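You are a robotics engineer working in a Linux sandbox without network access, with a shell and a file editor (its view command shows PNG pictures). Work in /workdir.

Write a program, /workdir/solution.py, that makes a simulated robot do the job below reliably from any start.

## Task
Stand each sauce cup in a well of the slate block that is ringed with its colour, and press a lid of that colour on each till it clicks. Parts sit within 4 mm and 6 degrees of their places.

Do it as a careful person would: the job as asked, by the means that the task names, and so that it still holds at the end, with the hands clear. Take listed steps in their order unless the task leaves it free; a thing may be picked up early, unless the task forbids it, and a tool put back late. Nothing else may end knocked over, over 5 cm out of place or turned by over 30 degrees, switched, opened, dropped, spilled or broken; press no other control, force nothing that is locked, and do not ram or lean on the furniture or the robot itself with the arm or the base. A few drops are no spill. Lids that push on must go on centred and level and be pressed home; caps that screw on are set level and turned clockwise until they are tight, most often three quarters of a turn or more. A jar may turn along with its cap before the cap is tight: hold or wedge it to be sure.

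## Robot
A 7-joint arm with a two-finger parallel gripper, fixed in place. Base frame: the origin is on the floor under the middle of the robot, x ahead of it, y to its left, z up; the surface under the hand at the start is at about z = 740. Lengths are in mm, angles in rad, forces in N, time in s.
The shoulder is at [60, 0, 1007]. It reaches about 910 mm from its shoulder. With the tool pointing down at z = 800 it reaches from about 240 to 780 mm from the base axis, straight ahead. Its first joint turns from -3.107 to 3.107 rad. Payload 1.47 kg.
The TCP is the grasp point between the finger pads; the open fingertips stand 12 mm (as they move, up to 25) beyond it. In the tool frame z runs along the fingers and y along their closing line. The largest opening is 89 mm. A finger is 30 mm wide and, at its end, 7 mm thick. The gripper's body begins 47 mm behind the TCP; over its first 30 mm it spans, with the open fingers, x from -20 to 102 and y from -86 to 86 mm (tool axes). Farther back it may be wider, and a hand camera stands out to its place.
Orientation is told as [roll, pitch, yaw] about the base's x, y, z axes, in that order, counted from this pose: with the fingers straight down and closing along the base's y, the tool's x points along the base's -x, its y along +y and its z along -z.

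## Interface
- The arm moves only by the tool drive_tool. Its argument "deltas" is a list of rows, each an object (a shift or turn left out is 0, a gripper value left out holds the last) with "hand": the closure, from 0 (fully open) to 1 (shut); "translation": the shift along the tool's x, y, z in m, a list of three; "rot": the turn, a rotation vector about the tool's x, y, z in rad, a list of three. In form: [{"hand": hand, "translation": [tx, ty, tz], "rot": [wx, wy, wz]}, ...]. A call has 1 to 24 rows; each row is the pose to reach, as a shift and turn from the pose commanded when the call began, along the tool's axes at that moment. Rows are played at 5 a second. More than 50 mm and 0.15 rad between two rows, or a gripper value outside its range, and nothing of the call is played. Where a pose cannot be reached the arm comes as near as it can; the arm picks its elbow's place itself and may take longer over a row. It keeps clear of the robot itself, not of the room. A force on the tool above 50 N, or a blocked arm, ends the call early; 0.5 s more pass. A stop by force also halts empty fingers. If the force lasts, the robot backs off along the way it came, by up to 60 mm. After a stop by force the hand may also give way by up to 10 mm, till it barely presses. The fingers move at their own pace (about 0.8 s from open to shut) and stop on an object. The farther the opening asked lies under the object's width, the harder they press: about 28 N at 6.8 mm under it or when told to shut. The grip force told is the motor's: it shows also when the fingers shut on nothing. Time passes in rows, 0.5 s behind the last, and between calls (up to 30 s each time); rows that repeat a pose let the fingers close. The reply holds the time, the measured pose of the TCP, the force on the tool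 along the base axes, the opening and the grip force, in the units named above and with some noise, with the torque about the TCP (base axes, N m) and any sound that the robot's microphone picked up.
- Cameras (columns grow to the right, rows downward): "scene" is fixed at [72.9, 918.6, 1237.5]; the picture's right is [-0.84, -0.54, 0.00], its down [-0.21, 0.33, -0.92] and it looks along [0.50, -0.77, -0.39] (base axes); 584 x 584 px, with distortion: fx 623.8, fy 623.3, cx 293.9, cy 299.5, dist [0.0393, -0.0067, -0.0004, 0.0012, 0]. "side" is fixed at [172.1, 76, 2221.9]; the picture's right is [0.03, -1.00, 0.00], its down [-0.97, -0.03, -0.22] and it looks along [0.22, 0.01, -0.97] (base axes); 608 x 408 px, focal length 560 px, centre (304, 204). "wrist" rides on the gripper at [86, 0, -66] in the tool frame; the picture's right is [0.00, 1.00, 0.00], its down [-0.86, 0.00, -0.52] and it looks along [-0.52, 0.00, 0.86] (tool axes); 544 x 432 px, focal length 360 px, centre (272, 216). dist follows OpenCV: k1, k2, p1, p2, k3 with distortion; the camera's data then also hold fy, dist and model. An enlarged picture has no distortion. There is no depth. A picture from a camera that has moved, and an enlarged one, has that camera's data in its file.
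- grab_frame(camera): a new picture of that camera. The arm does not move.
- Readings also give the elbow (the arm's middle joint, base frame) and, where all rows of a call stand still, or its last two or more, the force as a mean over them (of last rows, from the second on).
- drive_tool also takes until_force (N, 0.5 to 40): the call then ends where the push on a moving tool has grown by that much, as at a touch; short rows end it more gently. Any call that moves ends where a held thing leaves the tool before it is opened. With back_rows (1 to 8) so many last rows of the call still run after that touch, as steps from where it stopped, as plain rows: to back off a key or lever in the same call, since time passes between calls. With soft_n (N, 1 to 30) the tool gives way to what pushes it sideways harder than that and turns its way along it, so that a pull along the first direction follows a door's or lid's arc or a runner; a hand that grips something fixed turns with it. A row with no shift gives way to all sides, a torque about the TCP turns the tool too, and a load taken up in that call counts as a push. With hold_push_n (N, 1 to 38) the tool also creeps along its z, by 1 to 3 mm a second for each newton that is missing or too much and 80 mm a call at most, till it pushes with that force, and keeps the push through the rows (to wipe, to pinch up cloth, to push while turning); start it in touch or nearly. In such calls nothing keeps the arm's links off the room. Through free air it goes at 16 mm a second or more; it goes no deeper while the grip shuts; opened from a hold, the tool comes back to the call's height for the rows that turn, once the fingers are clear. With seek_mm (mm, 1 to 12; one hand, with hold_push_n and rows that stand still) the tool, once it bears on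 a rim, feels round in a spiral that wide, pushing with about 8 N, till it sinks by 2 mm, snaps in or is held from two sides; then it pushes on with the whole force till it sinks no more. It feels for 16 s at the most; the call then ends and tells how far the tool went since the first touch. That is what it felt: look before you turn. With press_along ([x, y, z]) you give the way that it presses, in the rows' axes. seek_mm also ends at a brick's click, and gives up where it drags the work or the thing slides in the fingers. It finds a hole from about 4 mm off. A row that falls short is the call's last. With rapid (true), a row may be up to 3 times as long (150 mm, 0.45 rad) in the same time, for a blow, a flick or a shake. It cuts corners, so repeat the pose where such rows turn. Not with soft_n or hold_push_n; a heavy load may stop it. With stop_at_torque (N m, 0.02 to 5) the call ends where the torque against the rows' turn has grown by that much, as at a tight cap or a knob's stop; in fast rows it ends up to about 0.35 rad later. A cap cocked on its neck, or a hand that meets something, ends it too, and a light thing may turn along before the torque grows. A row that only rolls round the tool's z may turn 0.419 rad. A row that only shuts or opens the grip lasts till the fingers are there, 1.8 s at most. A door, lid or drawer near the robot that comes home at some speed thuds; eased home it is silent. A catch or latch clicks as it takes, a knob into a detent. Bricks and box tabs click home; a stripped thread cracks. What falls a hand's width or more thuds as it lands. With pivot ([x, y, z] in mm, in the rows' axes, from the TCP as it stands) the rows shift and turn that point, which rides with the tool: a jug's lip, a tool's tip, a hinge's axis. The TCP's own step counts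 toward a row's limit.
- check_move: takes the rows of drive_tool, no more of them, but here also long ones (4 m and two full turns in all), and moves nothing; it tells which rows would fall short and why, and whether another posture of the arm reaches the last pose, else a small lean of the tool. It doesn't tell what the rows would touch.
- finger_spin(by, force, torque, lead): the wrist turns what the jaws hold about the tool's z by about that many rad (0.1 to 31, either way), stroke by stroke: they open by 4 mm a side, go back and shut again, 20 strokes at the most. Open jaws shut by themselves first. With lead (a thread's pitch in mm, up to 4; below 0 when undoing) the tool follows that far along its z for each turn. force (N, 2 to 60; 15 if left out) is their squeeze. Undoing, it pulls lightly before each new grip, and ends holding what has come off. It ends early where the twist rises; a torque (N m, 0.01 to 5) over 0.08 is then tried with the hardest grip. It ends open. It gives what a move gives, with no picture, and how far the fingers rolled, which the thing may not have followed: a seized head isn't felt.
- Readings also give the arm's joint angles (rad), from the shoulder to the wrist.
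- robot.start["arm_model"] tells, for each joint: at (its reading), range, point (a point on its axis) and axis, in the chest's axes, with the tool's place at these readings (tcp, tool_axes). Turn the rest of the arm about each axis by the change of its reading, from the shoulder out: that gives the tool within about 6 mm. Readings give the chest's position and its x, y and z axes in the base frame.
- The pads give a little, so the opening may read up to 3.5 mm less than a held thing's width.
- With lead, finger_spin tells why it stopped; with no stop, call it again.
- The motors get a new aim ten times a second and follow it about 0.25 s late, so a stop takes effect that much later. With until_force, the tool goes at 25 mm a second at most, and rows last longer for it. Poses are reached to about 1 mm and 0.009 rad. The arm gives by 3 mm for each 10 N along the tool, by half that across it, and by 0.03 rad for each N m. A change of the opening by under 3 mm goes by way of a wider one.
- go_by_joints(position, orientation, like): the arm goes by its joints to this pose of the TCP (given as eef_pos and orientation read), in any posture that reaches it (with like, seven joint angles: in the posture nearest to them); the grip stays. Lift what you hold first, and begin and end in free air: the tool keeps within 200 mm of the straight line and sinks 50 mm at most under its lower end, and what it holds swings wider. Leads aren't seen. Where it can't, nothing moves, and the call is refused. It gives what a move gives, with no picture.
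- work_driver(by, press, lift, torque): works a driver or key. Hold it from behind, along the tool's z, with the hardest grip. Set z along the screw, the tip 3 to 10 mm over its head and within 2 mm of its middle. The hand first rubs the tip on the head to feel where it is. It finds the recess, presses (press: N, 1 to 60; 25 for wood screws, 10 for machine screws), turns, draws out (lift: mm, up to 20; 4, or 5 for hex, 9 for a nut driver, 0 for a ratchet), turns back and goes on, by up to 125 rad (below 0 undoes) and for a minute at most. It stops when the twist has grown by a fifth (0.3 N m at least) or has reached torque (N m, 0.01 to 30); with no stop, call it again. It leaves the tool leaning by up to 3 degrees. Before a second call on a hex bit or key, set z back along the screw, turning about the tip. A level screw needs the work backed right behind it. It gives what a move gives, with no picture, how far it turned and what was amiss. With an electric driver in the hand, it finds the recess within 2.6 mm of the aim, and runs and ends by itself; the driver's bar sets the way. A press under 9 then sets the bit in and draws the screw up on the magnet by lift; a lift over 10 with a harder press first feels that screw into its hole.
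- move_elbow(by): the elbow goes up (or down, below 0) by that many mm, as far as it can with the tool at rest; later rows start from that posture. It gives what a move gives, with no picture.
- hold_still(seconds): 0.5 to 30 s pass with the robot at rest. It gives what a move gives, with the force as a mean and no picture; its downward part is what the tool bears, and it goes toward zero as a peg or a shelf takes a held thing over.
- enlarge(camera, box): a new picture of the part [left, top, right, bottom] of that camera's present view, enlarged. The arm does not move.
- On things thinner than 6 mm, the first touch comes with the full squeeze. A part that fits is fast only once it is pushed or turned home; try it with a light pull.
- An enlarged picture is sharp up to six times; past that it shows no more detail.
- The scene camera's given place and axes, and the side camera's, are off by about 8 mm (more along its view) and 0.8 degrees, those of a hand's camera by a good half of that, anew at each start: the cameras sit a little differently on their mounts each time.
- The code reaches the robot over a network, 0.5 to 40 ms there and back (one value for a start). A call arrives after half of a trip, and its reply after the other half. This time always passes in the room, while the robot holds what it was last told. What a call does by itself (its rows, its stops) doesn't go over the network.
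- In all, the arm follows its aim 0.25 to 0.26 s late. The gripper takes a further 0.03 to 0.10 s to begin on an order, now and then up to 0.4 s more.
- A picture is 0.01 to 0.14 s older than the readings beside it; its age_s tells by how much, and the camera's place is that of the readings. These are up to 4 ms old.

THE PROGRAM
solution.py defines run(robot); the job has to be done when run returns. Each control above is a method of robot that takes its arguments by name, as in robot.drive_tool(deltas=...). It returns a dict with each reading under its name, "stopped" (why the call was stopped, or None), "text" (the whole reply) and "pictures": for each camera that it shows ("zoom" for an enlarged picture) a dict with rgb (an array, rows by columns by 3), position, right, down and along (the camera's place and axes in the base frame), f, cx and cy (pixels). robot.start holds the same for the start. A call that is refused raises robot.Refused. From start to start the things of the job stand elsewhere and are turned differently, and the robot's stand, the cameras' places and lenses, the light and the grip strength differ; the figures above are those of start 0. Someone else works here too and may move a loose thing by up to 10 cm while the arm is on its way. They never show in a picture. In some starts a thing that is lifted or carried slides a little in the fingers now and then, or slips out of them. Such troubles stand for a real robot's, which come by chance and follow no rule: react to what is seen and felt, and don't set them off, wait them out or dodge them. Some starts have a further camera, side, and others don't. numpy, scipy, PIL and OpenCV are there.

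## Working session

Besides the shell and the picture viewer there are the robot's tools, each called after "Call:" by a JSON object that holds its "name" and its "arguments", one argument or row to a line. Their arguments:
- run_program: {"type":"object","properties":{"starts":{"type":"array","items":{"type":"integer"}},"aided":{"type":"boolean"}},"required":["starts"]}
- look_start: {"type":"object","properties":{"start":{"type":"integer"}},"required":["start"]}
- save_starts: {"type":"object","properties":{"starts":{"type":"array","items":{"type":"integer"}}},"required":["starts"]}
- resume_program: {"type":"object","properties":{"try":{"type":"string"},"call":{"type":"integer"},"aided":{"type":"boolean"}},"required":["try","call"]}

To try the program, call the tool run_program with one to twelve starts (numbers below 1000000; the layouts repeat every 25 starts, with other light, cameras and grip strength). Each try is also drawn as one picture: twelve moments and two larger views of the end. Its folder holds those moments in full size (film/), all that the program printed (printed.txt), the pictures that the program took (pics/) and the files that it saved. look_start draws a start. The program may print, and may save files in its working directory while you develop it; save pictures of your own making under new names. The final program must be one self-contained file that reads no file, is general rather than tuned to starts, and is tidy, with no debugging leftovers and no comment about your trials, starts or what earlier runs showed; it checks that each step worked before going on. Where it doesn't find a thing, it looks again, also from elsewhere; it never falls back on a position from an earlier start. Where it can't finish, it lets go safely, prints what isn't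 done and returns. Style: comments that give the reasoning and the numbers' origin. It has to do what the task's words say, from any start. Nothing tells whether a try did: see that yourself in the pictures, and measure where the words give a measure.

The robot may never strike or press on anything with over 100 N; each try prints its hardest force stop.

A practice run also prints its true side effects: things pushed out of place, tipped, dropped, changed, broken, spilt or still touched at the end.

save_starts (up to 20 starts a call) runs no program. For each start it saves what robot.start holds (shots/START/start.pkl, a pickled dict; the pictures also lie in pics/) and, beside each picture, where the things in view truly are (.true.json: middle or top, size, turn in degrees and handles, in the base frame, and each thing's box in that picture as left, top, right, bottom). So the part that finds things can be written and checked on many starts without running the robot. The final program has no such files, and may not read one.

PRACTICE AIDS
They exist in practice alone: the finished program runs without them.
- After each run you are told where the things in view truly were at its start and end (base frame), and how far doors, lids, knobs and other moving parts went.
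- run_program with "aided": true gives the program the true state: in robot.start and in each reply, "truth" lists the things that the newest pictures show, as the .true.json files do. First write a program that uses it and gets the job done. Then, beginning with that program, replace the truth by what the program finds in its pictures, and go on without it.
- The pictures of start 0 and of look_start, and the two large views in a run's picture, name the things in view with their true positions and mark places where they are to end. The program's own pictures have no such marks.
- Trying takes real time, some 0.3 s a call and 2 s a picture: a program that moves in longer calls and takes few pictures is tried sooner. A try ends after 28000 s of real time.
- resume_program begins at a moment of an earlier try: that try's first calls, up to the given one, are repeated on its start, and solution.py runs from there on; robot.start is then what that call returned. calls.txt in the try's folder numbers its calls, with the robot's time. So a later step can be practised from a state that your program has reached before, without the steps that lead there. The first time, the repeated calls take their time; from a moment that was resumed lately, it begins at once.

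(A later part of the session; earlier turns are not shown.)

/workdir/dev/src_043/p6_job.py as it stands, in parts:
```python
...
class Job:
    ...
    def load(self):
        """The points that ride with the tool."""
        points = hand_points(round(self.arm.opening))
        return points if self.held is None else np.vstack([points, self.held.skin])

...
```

View /workdir/dev/s1.png

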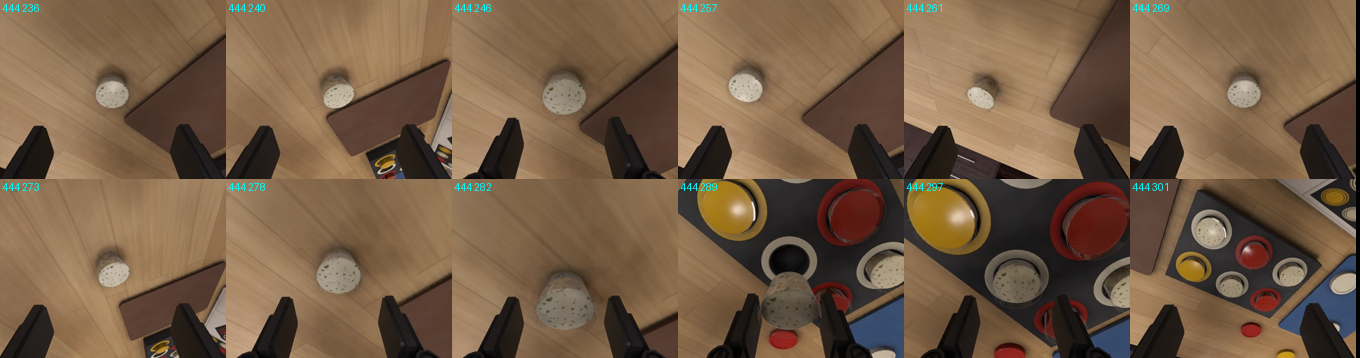

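View /workdir/dev/s2.png

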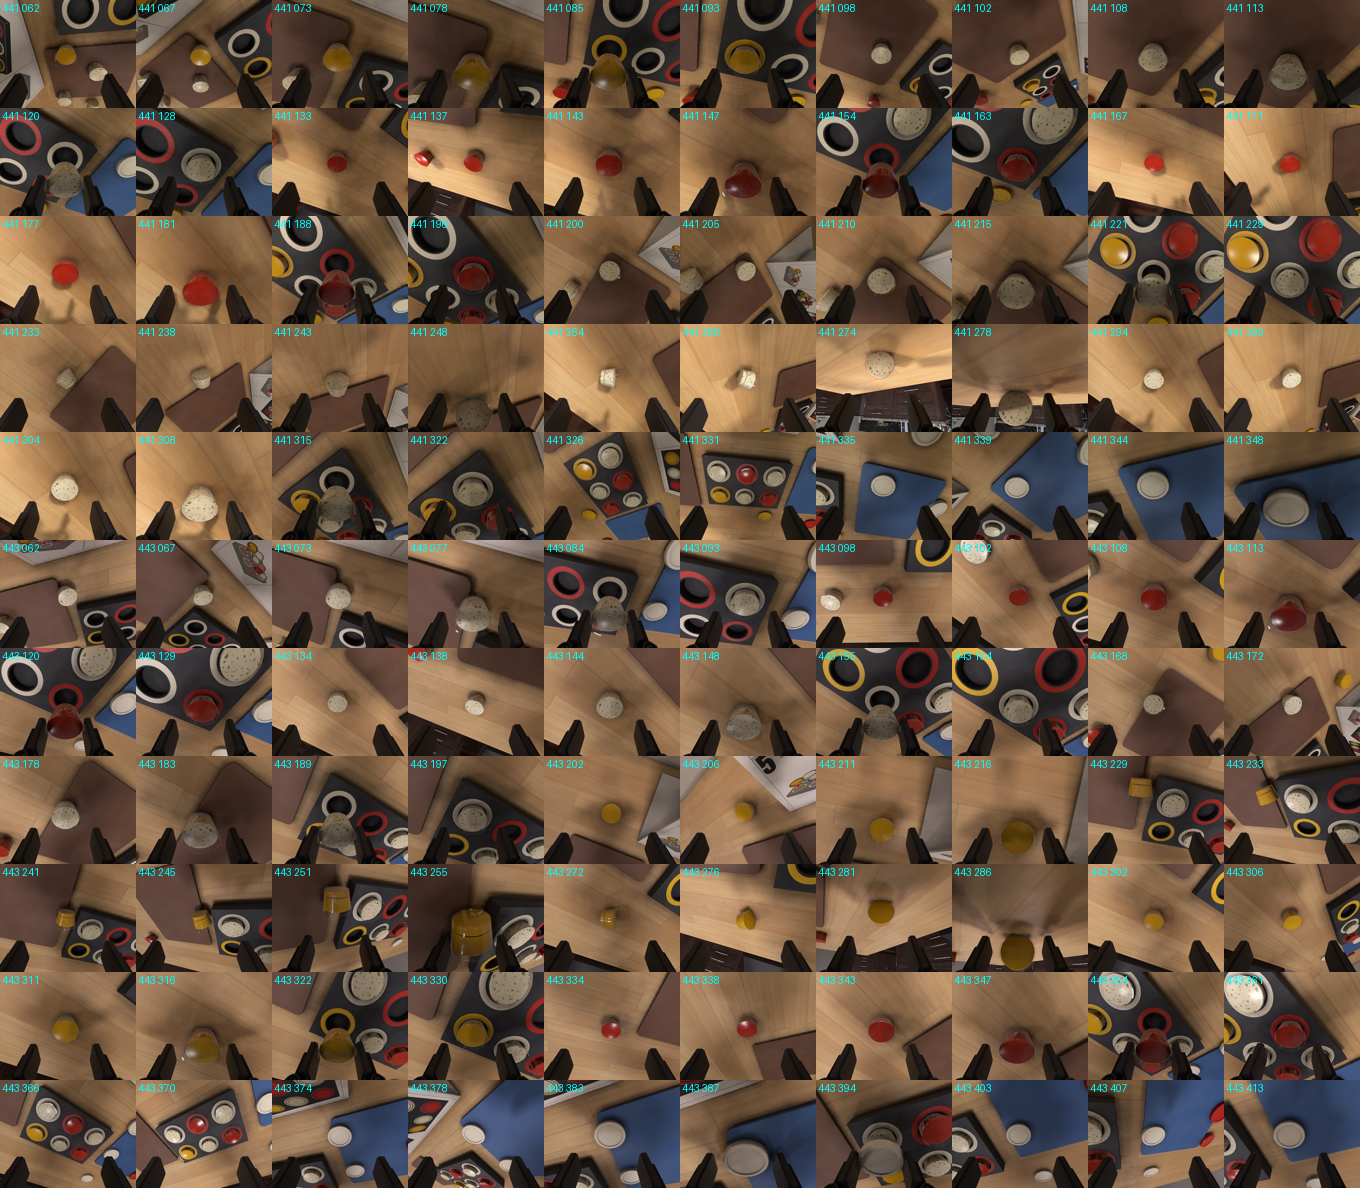

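```bash
cd /workdir; cat src/p5_plan.py; sed -n 1,200p dev/lib.py
```

```text
# --------------------------------------------------------------------------- choosing poses

MOST_TWIST = 2.15       # with the elbow swung out, the last joint is then near its stop
MOST_LEAN = 1.0         # past this, the gripper's body meets the table before the pads do
HEADROOM = 12.0         # kept from all obstacles on the way; long moves arrive up to 4 mm off
# The pads bear on the widest circle and reach so far below it. That leaves their lowest
# corner 1.5 mm over a lid's underside, and 7 mm over the block at a cup in its well.
GRIP_HEIGHT = {"cup": HEIGHT["cup"], "lid": LID_TOP[1]}
GRIP_DEPTH = {"cup": 12.0, "lid": 6.9}
# 5 mm a side frees a part and leaves the fingers room between the cups.
RELEASE_OPENING = {kind: 2 * (radius + 5) for kind, radius in RADIUS.items()}
ALL_ROUND = np.radians(range(0, 360, 6))


class Hold(namedtuple("Hold", "pose opening hover way")):
    """The tool's pose at a part, the fingers' opening, the pose to come from, and the way there."""

    def short_by(self, gap):
        return self.pose.shifted(unit(self.hover.pos - self.pose.pos) * gap)


def grip_pose(kind, azimuth, pitch, stretch=0.0):
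    """The tool's pose in a part's axes: closing across it, and pitched about that line.

    A pitched pad hangs down by one corner, so the hold moves toward that corner. A stretch
    from 0 to 1 moves it on to the other corner, which reaches farther.
    """
    depth, sin = GRIP_DEPTH[kind], max(abs(np.sin(pitch)), 1e-6)
    from_side = min(PAD_HALF_WIDTH, depth / 2 / sin)
    from_tip = min(depth, (depth - from_side * sin) / max(np.cos(pitch), 1e-6))
    rot = turn(UP * azimuth) @ turn([0, pitch, 0]) @ TOOL_DOWN
    far_corner = np.array([np.sign(pitch) * PAD_HALF_WIDTH, 0, tip_length(2 * RADIUS[kind])])
    inward = np.array([np.sign(pitch) * (from_side - 2 * PAD_HALF_WIDTH), 0, -from_tip])
    return Pose(UP * GRIP_HEIGHT[kind] - rot @ (far_corner + (1 - stretch) * inward), rot)


class Planner:
    """Finds poses that are in reach and clear of everything, and the ways to them."""

    def __init__(self, arm, scene):
        self.arm, self.scene = arm, scene

    def strain(self, pose):
        """A cost for leaning, twisting and stretching; infinite where the arm cannot go."""
        lean, twist = self.arm.lean_and_twist(pose)
        slack = self.arm.slack(pose)
        if abs(twist) > MOST_TWIST or slack < 3 or length(lean) > 1.3:
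            return np.inf
        return 0.8 * length(lean) ** 2 + 0.04 * twist ** 2 + 0.8 * max(0, 1 - slack / 25) ** 2

    def hover(self, pose, points):
        """The pose drawn back till the points are clear of all that stands on the table.

        It goes the steepest way on which the pads pass what stands between them, or along
        the fingers where that keeps farther from the leaflet.
        """
        lack = self.scene.table + self.scene.clutter() + HEADROOM - pose.outer(points)[:, 2].min()
        ways = [UP - pose.rot[:, 1] * pose.rot[2, 1]] + [-pose.axis] * int(pose.axis[2] < -0.5)
        leaflet = self.scene.airspace()[1:]

        def room(shift):
            return min(HEADROOM, *(self.arm.room(pose.shifted(shift * share), points, leaflet)
                                   for share in (0.5, 1)))

        return pose.shifted(max((way * max(lack, 0) / way[2] for way in ways), key=room))

    def way_to(self, goal, points, then=()):
        """Poses that lead to the goal, straight if possible, else higher and nearer the robot."""
        arm, airspace = self.arm, self.scene.airspace()
        need = min(HEADROOM, *(arm.room(p, points, airspace) for p in (arm.pose, goal))) - 3
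        for pull, rise in ((0, 0), (0, 25), (70, 25), (140, 50), (240, 100)):
            detour = [p.shifted([-np.clip(p.pos[0] - 450, 0, pull), 0, rise])
                      for p in (arm.pose, goal)]
            way = detour + [goal] if rise else [goal]
            clear = all(arm.slack(p) > 0 and arm.room(p, points, airspace) > need
                        for p in arm.path(way, 25))
            if clear and arm.can_reach(way + list(then)):
                return way
        return None

    def _first_clear(self, options, width, riding=np.zeros((0, 3)), but=None):
        """The cheapest of the options (cost, pose, opening, margin) that can be carried out.

        The fingers must be clear both open and closed to the width, there and on the way down.
        """
        ranked = sorted(((cost + self.strain(pose), pose, *rest) for cost, pose, *rest in options),
                        key=itemgetter(0))
        refusals = 0
        for cost, pose, opening, margin in ranked:
            if cost == np.inf or refusals == 8:
                break
            obstacles = self.scene.obstacles(margin, but)
            points = np.vstack([hand_points(opening), hand_points(width)])
            if self.arm.room(pose, points, obstacles) < 0.3:
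                continue
            hover = self.hover(pose, np.vstack([points, riding]))
            descent = (pose.shifted((hover.pos - pose.pos) * t) for t in (0.15, 0.4, 0.7, 1))
            if all(self.arm.room(p, points, obstacles) > 0.3 for p in descent):
                way = self.way_to(hover, np.vstack([points, riding]), [pose])
                if way:
                    return Hold(pose, opening, hover, way)
                refusals += 1
        return None

    def to_grip(self, part):
        """A hold on the part, along its axis where reach and neighbours allow.

        An upturned lid is best held well aslant, since the hand has to turn it over.
        """
        upright = part.turned_over() if part.is_upturned else part
        pitches = np.radians([8, 16, 24, 31, 38, 44, 49, 54, 60, 67, 75, 90, 105, 120])
        pitches = pitches[pitches < MOST_LEAN + upright.tilt]
        # Where it is tight, at an extra cost: less opening, less margin and a shallower hold.
        tiers = ((0, 8, 5, 0), (0.3, 5, 2.5, 0.5), (1, 3, 0.5, 1.5),
                 (3, 2.5, 0, GRIP_DEPTH[part.kind] / 2))
        options = []
        for azimuth, pitch in product(ALL_ROUND, np.r_[0, pitches, -pitches]):
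            pose = upright.pose.then(grip_pose(part.kind, azimuth, pitch))
            # Pitched below zero, the camera would hang low over the block.
            cost = (0.3 * abs(pitch) + pitch ** 2) * (2 if pitch < 0 else 1)
            if part.is_upturned:
                cost = 3 * abs(MOST_LEAN - pitch)
            for extra, gap, margin, rise in tiers:
                opening = 2 * (RADIUS[part.kind] + gap)
                options.append((cost + extra, pose.shifted(UP * rise), opening, margin))
            # The pads' far corners reach 17 mm farther, and still lift a cup from 9 mm before
            # its middle. At a lid, the table is in the way of that.
            if part.kind == "cup" and 0.75 < pitch < MOST_LEAN:
                for stretch in (0.3, 0.6, 0.9, 1.1, 1.25, 1.4):
                    pose = part.pose.then(grip_pose("cup", azimuth, pitch, stretch))
                    options.append((cost + 1 + 4 * stretch, pose, RELEASE_OPENING["cup"], 0.5))
        return self._first_clear(options, 2 * RADIUS[part.kind], but=part)

    def to_put(self, held, target):
        """A hold that brings the held part to the target, turned about its axis at will."""
        options = []
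        now = self.arm.pose.then(held.pose)
        aligned = turn(swing(now.axis, target.axis)) @ now.rot
        for yaw, (extra, margin) in product(np.radians(range(-180, 180, 15)), ((0, 3), (0.5, 0))):
            pose = Pose(target.pos, turn(target.axis * yaw) @ aligned).then(held.pose.inverse())
            options.append((extra + 0.1 * abs(yaw), pose, RELEASE_OPENING[held.kind], margin))
        return self._first_clear(options, 2 * RADIUS[held.kind], held.skin)

    def to_touch(self, lid, spot, yaws):
        """A hold with the shut fingertips on a spot of the lid, turned by one of the yaws from it.

        They stand upright if they can. Pitched, they touch with their lower corners.
        """
        options = []
        for yaw, pitch in product(yaws, np.radians([0, 20, 35, 45, 51, 56])):
            rot = spot.rot @ turn(UP * yaw) @ turn([0, pitch, 0]) @ TOOL_DOWN
            pose = Pose(spot.pos - rot @ [-np.sign(pitch) * PAD_HALF_WIDTH, 0, tip_length(0)], rot)
            options += [(3 * pitch + extra, pose, 0, margin) for extra, margin in ((0, 4), (1, 0))]
        return self._first_clear(options, 0, but=lid)

    def to_slide(self, lid):
        """The longest and straightest shift toward the robot on which the lid meets nothing."""
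        inward = unit((self.arm.shoulder - lid.middle) * [1, 1, 0])
        obstacles = self.scene.obstacles(0, but=lid)
        raised = lid.skin + UP * BOARD_SIZE[2] / 2      # off what it lies on, yet below an edge
        for distance, aside in product((60, 40, 20), (0, 0.5, -0.5, 1, -1)):
            shift = turn(UP * aside) @ inward * distance
            if all(clearance(raised + shift * share, obstacles) > 0 for share in (0.3, 0.6, 1)):
                return shift
        return None

    def free_spots(self):
        """Places on the bare table with room round them, well within reach; the best first."""
        spots = np.array([self.arm.polar(np.radians(bearing), reach, self.scene.table)
                          for reach in range(340, 600, 30) for bearing in range(-66, 67, 4)])
        room = np.min([o.distance(spots + UP * 4) for o in self.scene.obstacles(0)[1:]]
                      + [[self.scene.within_table(spot) - 30 for spot in spots]], axis=0)
        merit = np.minimum(room, 100) - 0.05 * np.linalg.norm(spots - self.arm.pose.pos, axis=1)
        return [spots[i] for i in np.argsort(-merit) if room[i] > 45]

    def to_see(self, target, distance, points, earlier, twist=None):
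        """The way to a pose whose camera faces the target, from another side than earlier views."""
        arm, airspace = self.arm, self.scene.airspace()
        outward = turn(UP * arm.bearing(target))
        options = []
        for ahead, aside, turned, farther in product((0, 0.3, 0.6, 0.9, 1.2), (0, -0.35, 0.35),
                                                     np.linspace(-2, 2, 9), (0, 70)):
            rot = arm.compose(target, outward @ [aside, -ahead, 0], turned).rot
            along = rot @ CAMERA_ALONG
            pose = Pose(target - along * (distance + farther) - rot @ CAMERA_PLACE, rot)
            # Past 50 degrees from the vertical, neighbours hide the target; two views need
            # 25 degrees between them to tell heights.
            if (angle_between(along, -UP) > 0.87
                    or any(angle_between(along, view.pose.axis) < 0.44 for view in earlier)):
                continue
            effort = (0.2 * length(turn_between(arm.pose.rot, rot)) if twist is None
                      else abs(turned - twist))
            options.append((self.strain(pose) + effort + farther / 100, pose))

        def is_clear(pose):
            sight = np.linspace(pose.outer(CAMERA_PLACE), target, 12)[:-2]
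            return (arm.room(pose, points, airspace) > HEADROOM
                    and clearance(sight, airspace[1:]) > 25)

        poses = (pose for cost, pose in sorted(options, key=itemgetter(0))
                 if cost < np.inf and is_clear(pose))
        return next(filter(None, (self.way_to(pose, points) for pose in islice(poses, 8))), None)
import glob,sys,time
sys.path.insert(0,'/workdir/dev')
from data import *
for f in sorted(glob.glob('/workdir/src/p[1-9]*.py')): exec(compile(open(f).read(),f,'exec'))
np.set_printoptions(suppress=True,precision=2,linewidth=200)
I3=Pose(np.zeros(3),np.eye(3))
def tile(v,c,parts=(),R=45,N=220,txt=''):
    c=np.array(c,float); px=v.project(c); r=R*v.focal/v.pose.inner(c)[2]
    M=np.array([[2*r/N,0,px[0]-r],[0,2*r/N,px[1]-r]])
    src=(v.rgb*(0.6+0.4*v.open[...,None])).astype(np.uint8)
    im=cv2.warpAffine(src,M,(N,N),flags=cv2.INTER_CUBIC|cv2.WARP_INVERSE_MAP)
    for p,col in zip(parts,((0,255,0),(0,255,255),(255,0,255))):
        for q in (v.project(p.pose.outer(part_outline(p.kind,True,p.pose,v)[0]))-px+r)*N/2/r:
            if 0<=q[0]<N-1 and 0<=q[1]<N-1: im[int(round(q[1])),int(round(q[0]))]=col
    cv2.putText(im,txt,(2,12),0,.4,(0,255,255))
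    return im
def sheet(tiles,n=7,f='dev/m.png'):
    tiles=list(tiles); tiles+=[tiles[0]*0]*(-len(tiles)%n)
    cv2.imwrite(f,np.vstack([np.hstack(tiles[i:i+n]) for i in range(0,len(tiles),n)])[...,::-1])
class Run:
    def __init__(s,name):
        s.dir=glob.glob(f'/workdir/runs/{name}')[0]
        s.V,s.wood,e,b,L=pickle.load(open(s.dir+'/views.pkl','rb'))
        s.e=Pose(*e); s.block=b and Pose(*b); s.scene=Scene(); s.scene.leaflet=L and Pose(*L); s.scene.block=s.block
    def __getitem__(s,i):
        n,p,t,o=s.V[i]; p=dict(p); p['rgb']=cv2.imdecode(p['rgb'],1)
        v=View(p,Pose(*t),o,s.e,s.wood); s.scene.mask_leaflet(v); v.call=n; return v
import json
class Bare:
    """a run of the final build: views from pics/, keyed by call number"""
    def __init__(s,name):
        s.dir=glob.glob(f'/workdir/runs/{name}')[0]
        fs=sorted(glob.glob(s.dir+'/pics/*_wrist.png'),key=lambda f:int(f.split('/')[-1].split('_')[0]))[1:]
        calls=[int(l.split()[0]) for l in open(s.dir+'/calls.txt') if 'grab_frame' in l]
        s.F=dict(zip(calls,fs)); s.calls=calls; s.e=I3; s.wood=None; s.scene=sc=Scene()
        V=[s[c] for c in calls[:12]]; s.wood=wood_tone(V[:8])
        for v in V: v.wood=s.wood
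        sc.block=find_block(V[:8],740.); s.e,(sc.block,score)=calibrate(V,sc.block); sc.table=sc.block.pos[2]
        sc.rings=ring_colours(V[8:],sc.block); sc.leaflet=find_leaflet(V[:8],sc.table)
        for v in V: sc.mask_leaflet(v)
        sc.tabletop=find_tabletop(V[:8],sc.table,sc.tabletop); sc.boards=find_boards(V[:8],sc.table); s.first=V[:8]
    def __getitem__(s,c,opening=89):
        f=s.F[c]; p=json.load(open(f[:-3]+'json')); p['rgb']=cv2.imread(f)[...,::-1].copy()
        R=Rotation.from_matrix(np.c_[p['right'],p['down'],p['along']]).as_matrix()
        a=unit(CAMERA_ALONG); cam=Pose(np.array([86.6,0,-66.85]),np.c_[[0,1,0],np.cross(a,[0,1,0]),a])
        v=View(p,Pose(np.array(p['position']),R).then(cam.inverse()),opening,s.e,s.wood); s.scene.mask_leaflet(v); v.n=c; return v
```

```bash
cd /workdir; python3 - <<'E'
from PIL import Image
W=Image.new('RGB',(1360,720))
for i,n in enumerate((210,233,238,243,248,264)):
    W.paste(Image.open(f'runs/043_start441/pics/{n}_wrist.png').convert('RGB').resize((453,360)),(453*(i%3),360*(i//3)))
W.save('dev/s1.png')
import json,glob
for s in range(25):
    f=glob.glob(f'shots/{s}/pics/*.true.json'); T={}
    for g in f:
        d=json.load(open(g)); d=d if isinstance(d,list) else d.get('things',d)
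        for t in d:
            if 'sauce cup' in t['name'] and 'leaflet' not in t['name'] and t['tilt']>3: T[tuple(t['centre'])]=t['tilt']
    if T: print(s,T)
E
```

```text
0 {(534.0, 480.0, 763.0): 21, (620.0, 485.0, 762.0): 17, (706.0, 483.0, 763.0): 20}
1 {(614.0, 355.0, 761.0): 81}
3 {(475.0, 276.0, 763.0): 21}
6 {(525.0, 200.0, 763.0): 22, (802.0, 271.0, 762.0): 15}
7 {(634.0, 485.0, 762.0): 17, (513.0, 481.0, 763.0): 20}
8 {(672.0, 465.0, 762.0): 15, (530.0, 436.0, 762.0): 16, (813.0, 419.0, 762.0): 15}
12 {(665.0, 534.0, 763.0): 17}
13 {(475.0, 413.0, 763.0): 22}
14 {(772.0, 395.0, 764.0): 23}
15 {(469.0, 473.0, 762.0): 16}
16 {(604.0, 455.0, 761.0): 80}
17 {(720.0, 330.0, 764.0): 23, (545.0, 335.0, 762.0): 16}
18 {(692.0, 156.0, 762.0): 17}
21 {(474.0, 271.0, 763.0): 22}
22 {(604.0, 337.0, 762.0): 15}
24 {(751.0, 294.0, 762.0): 16}
```

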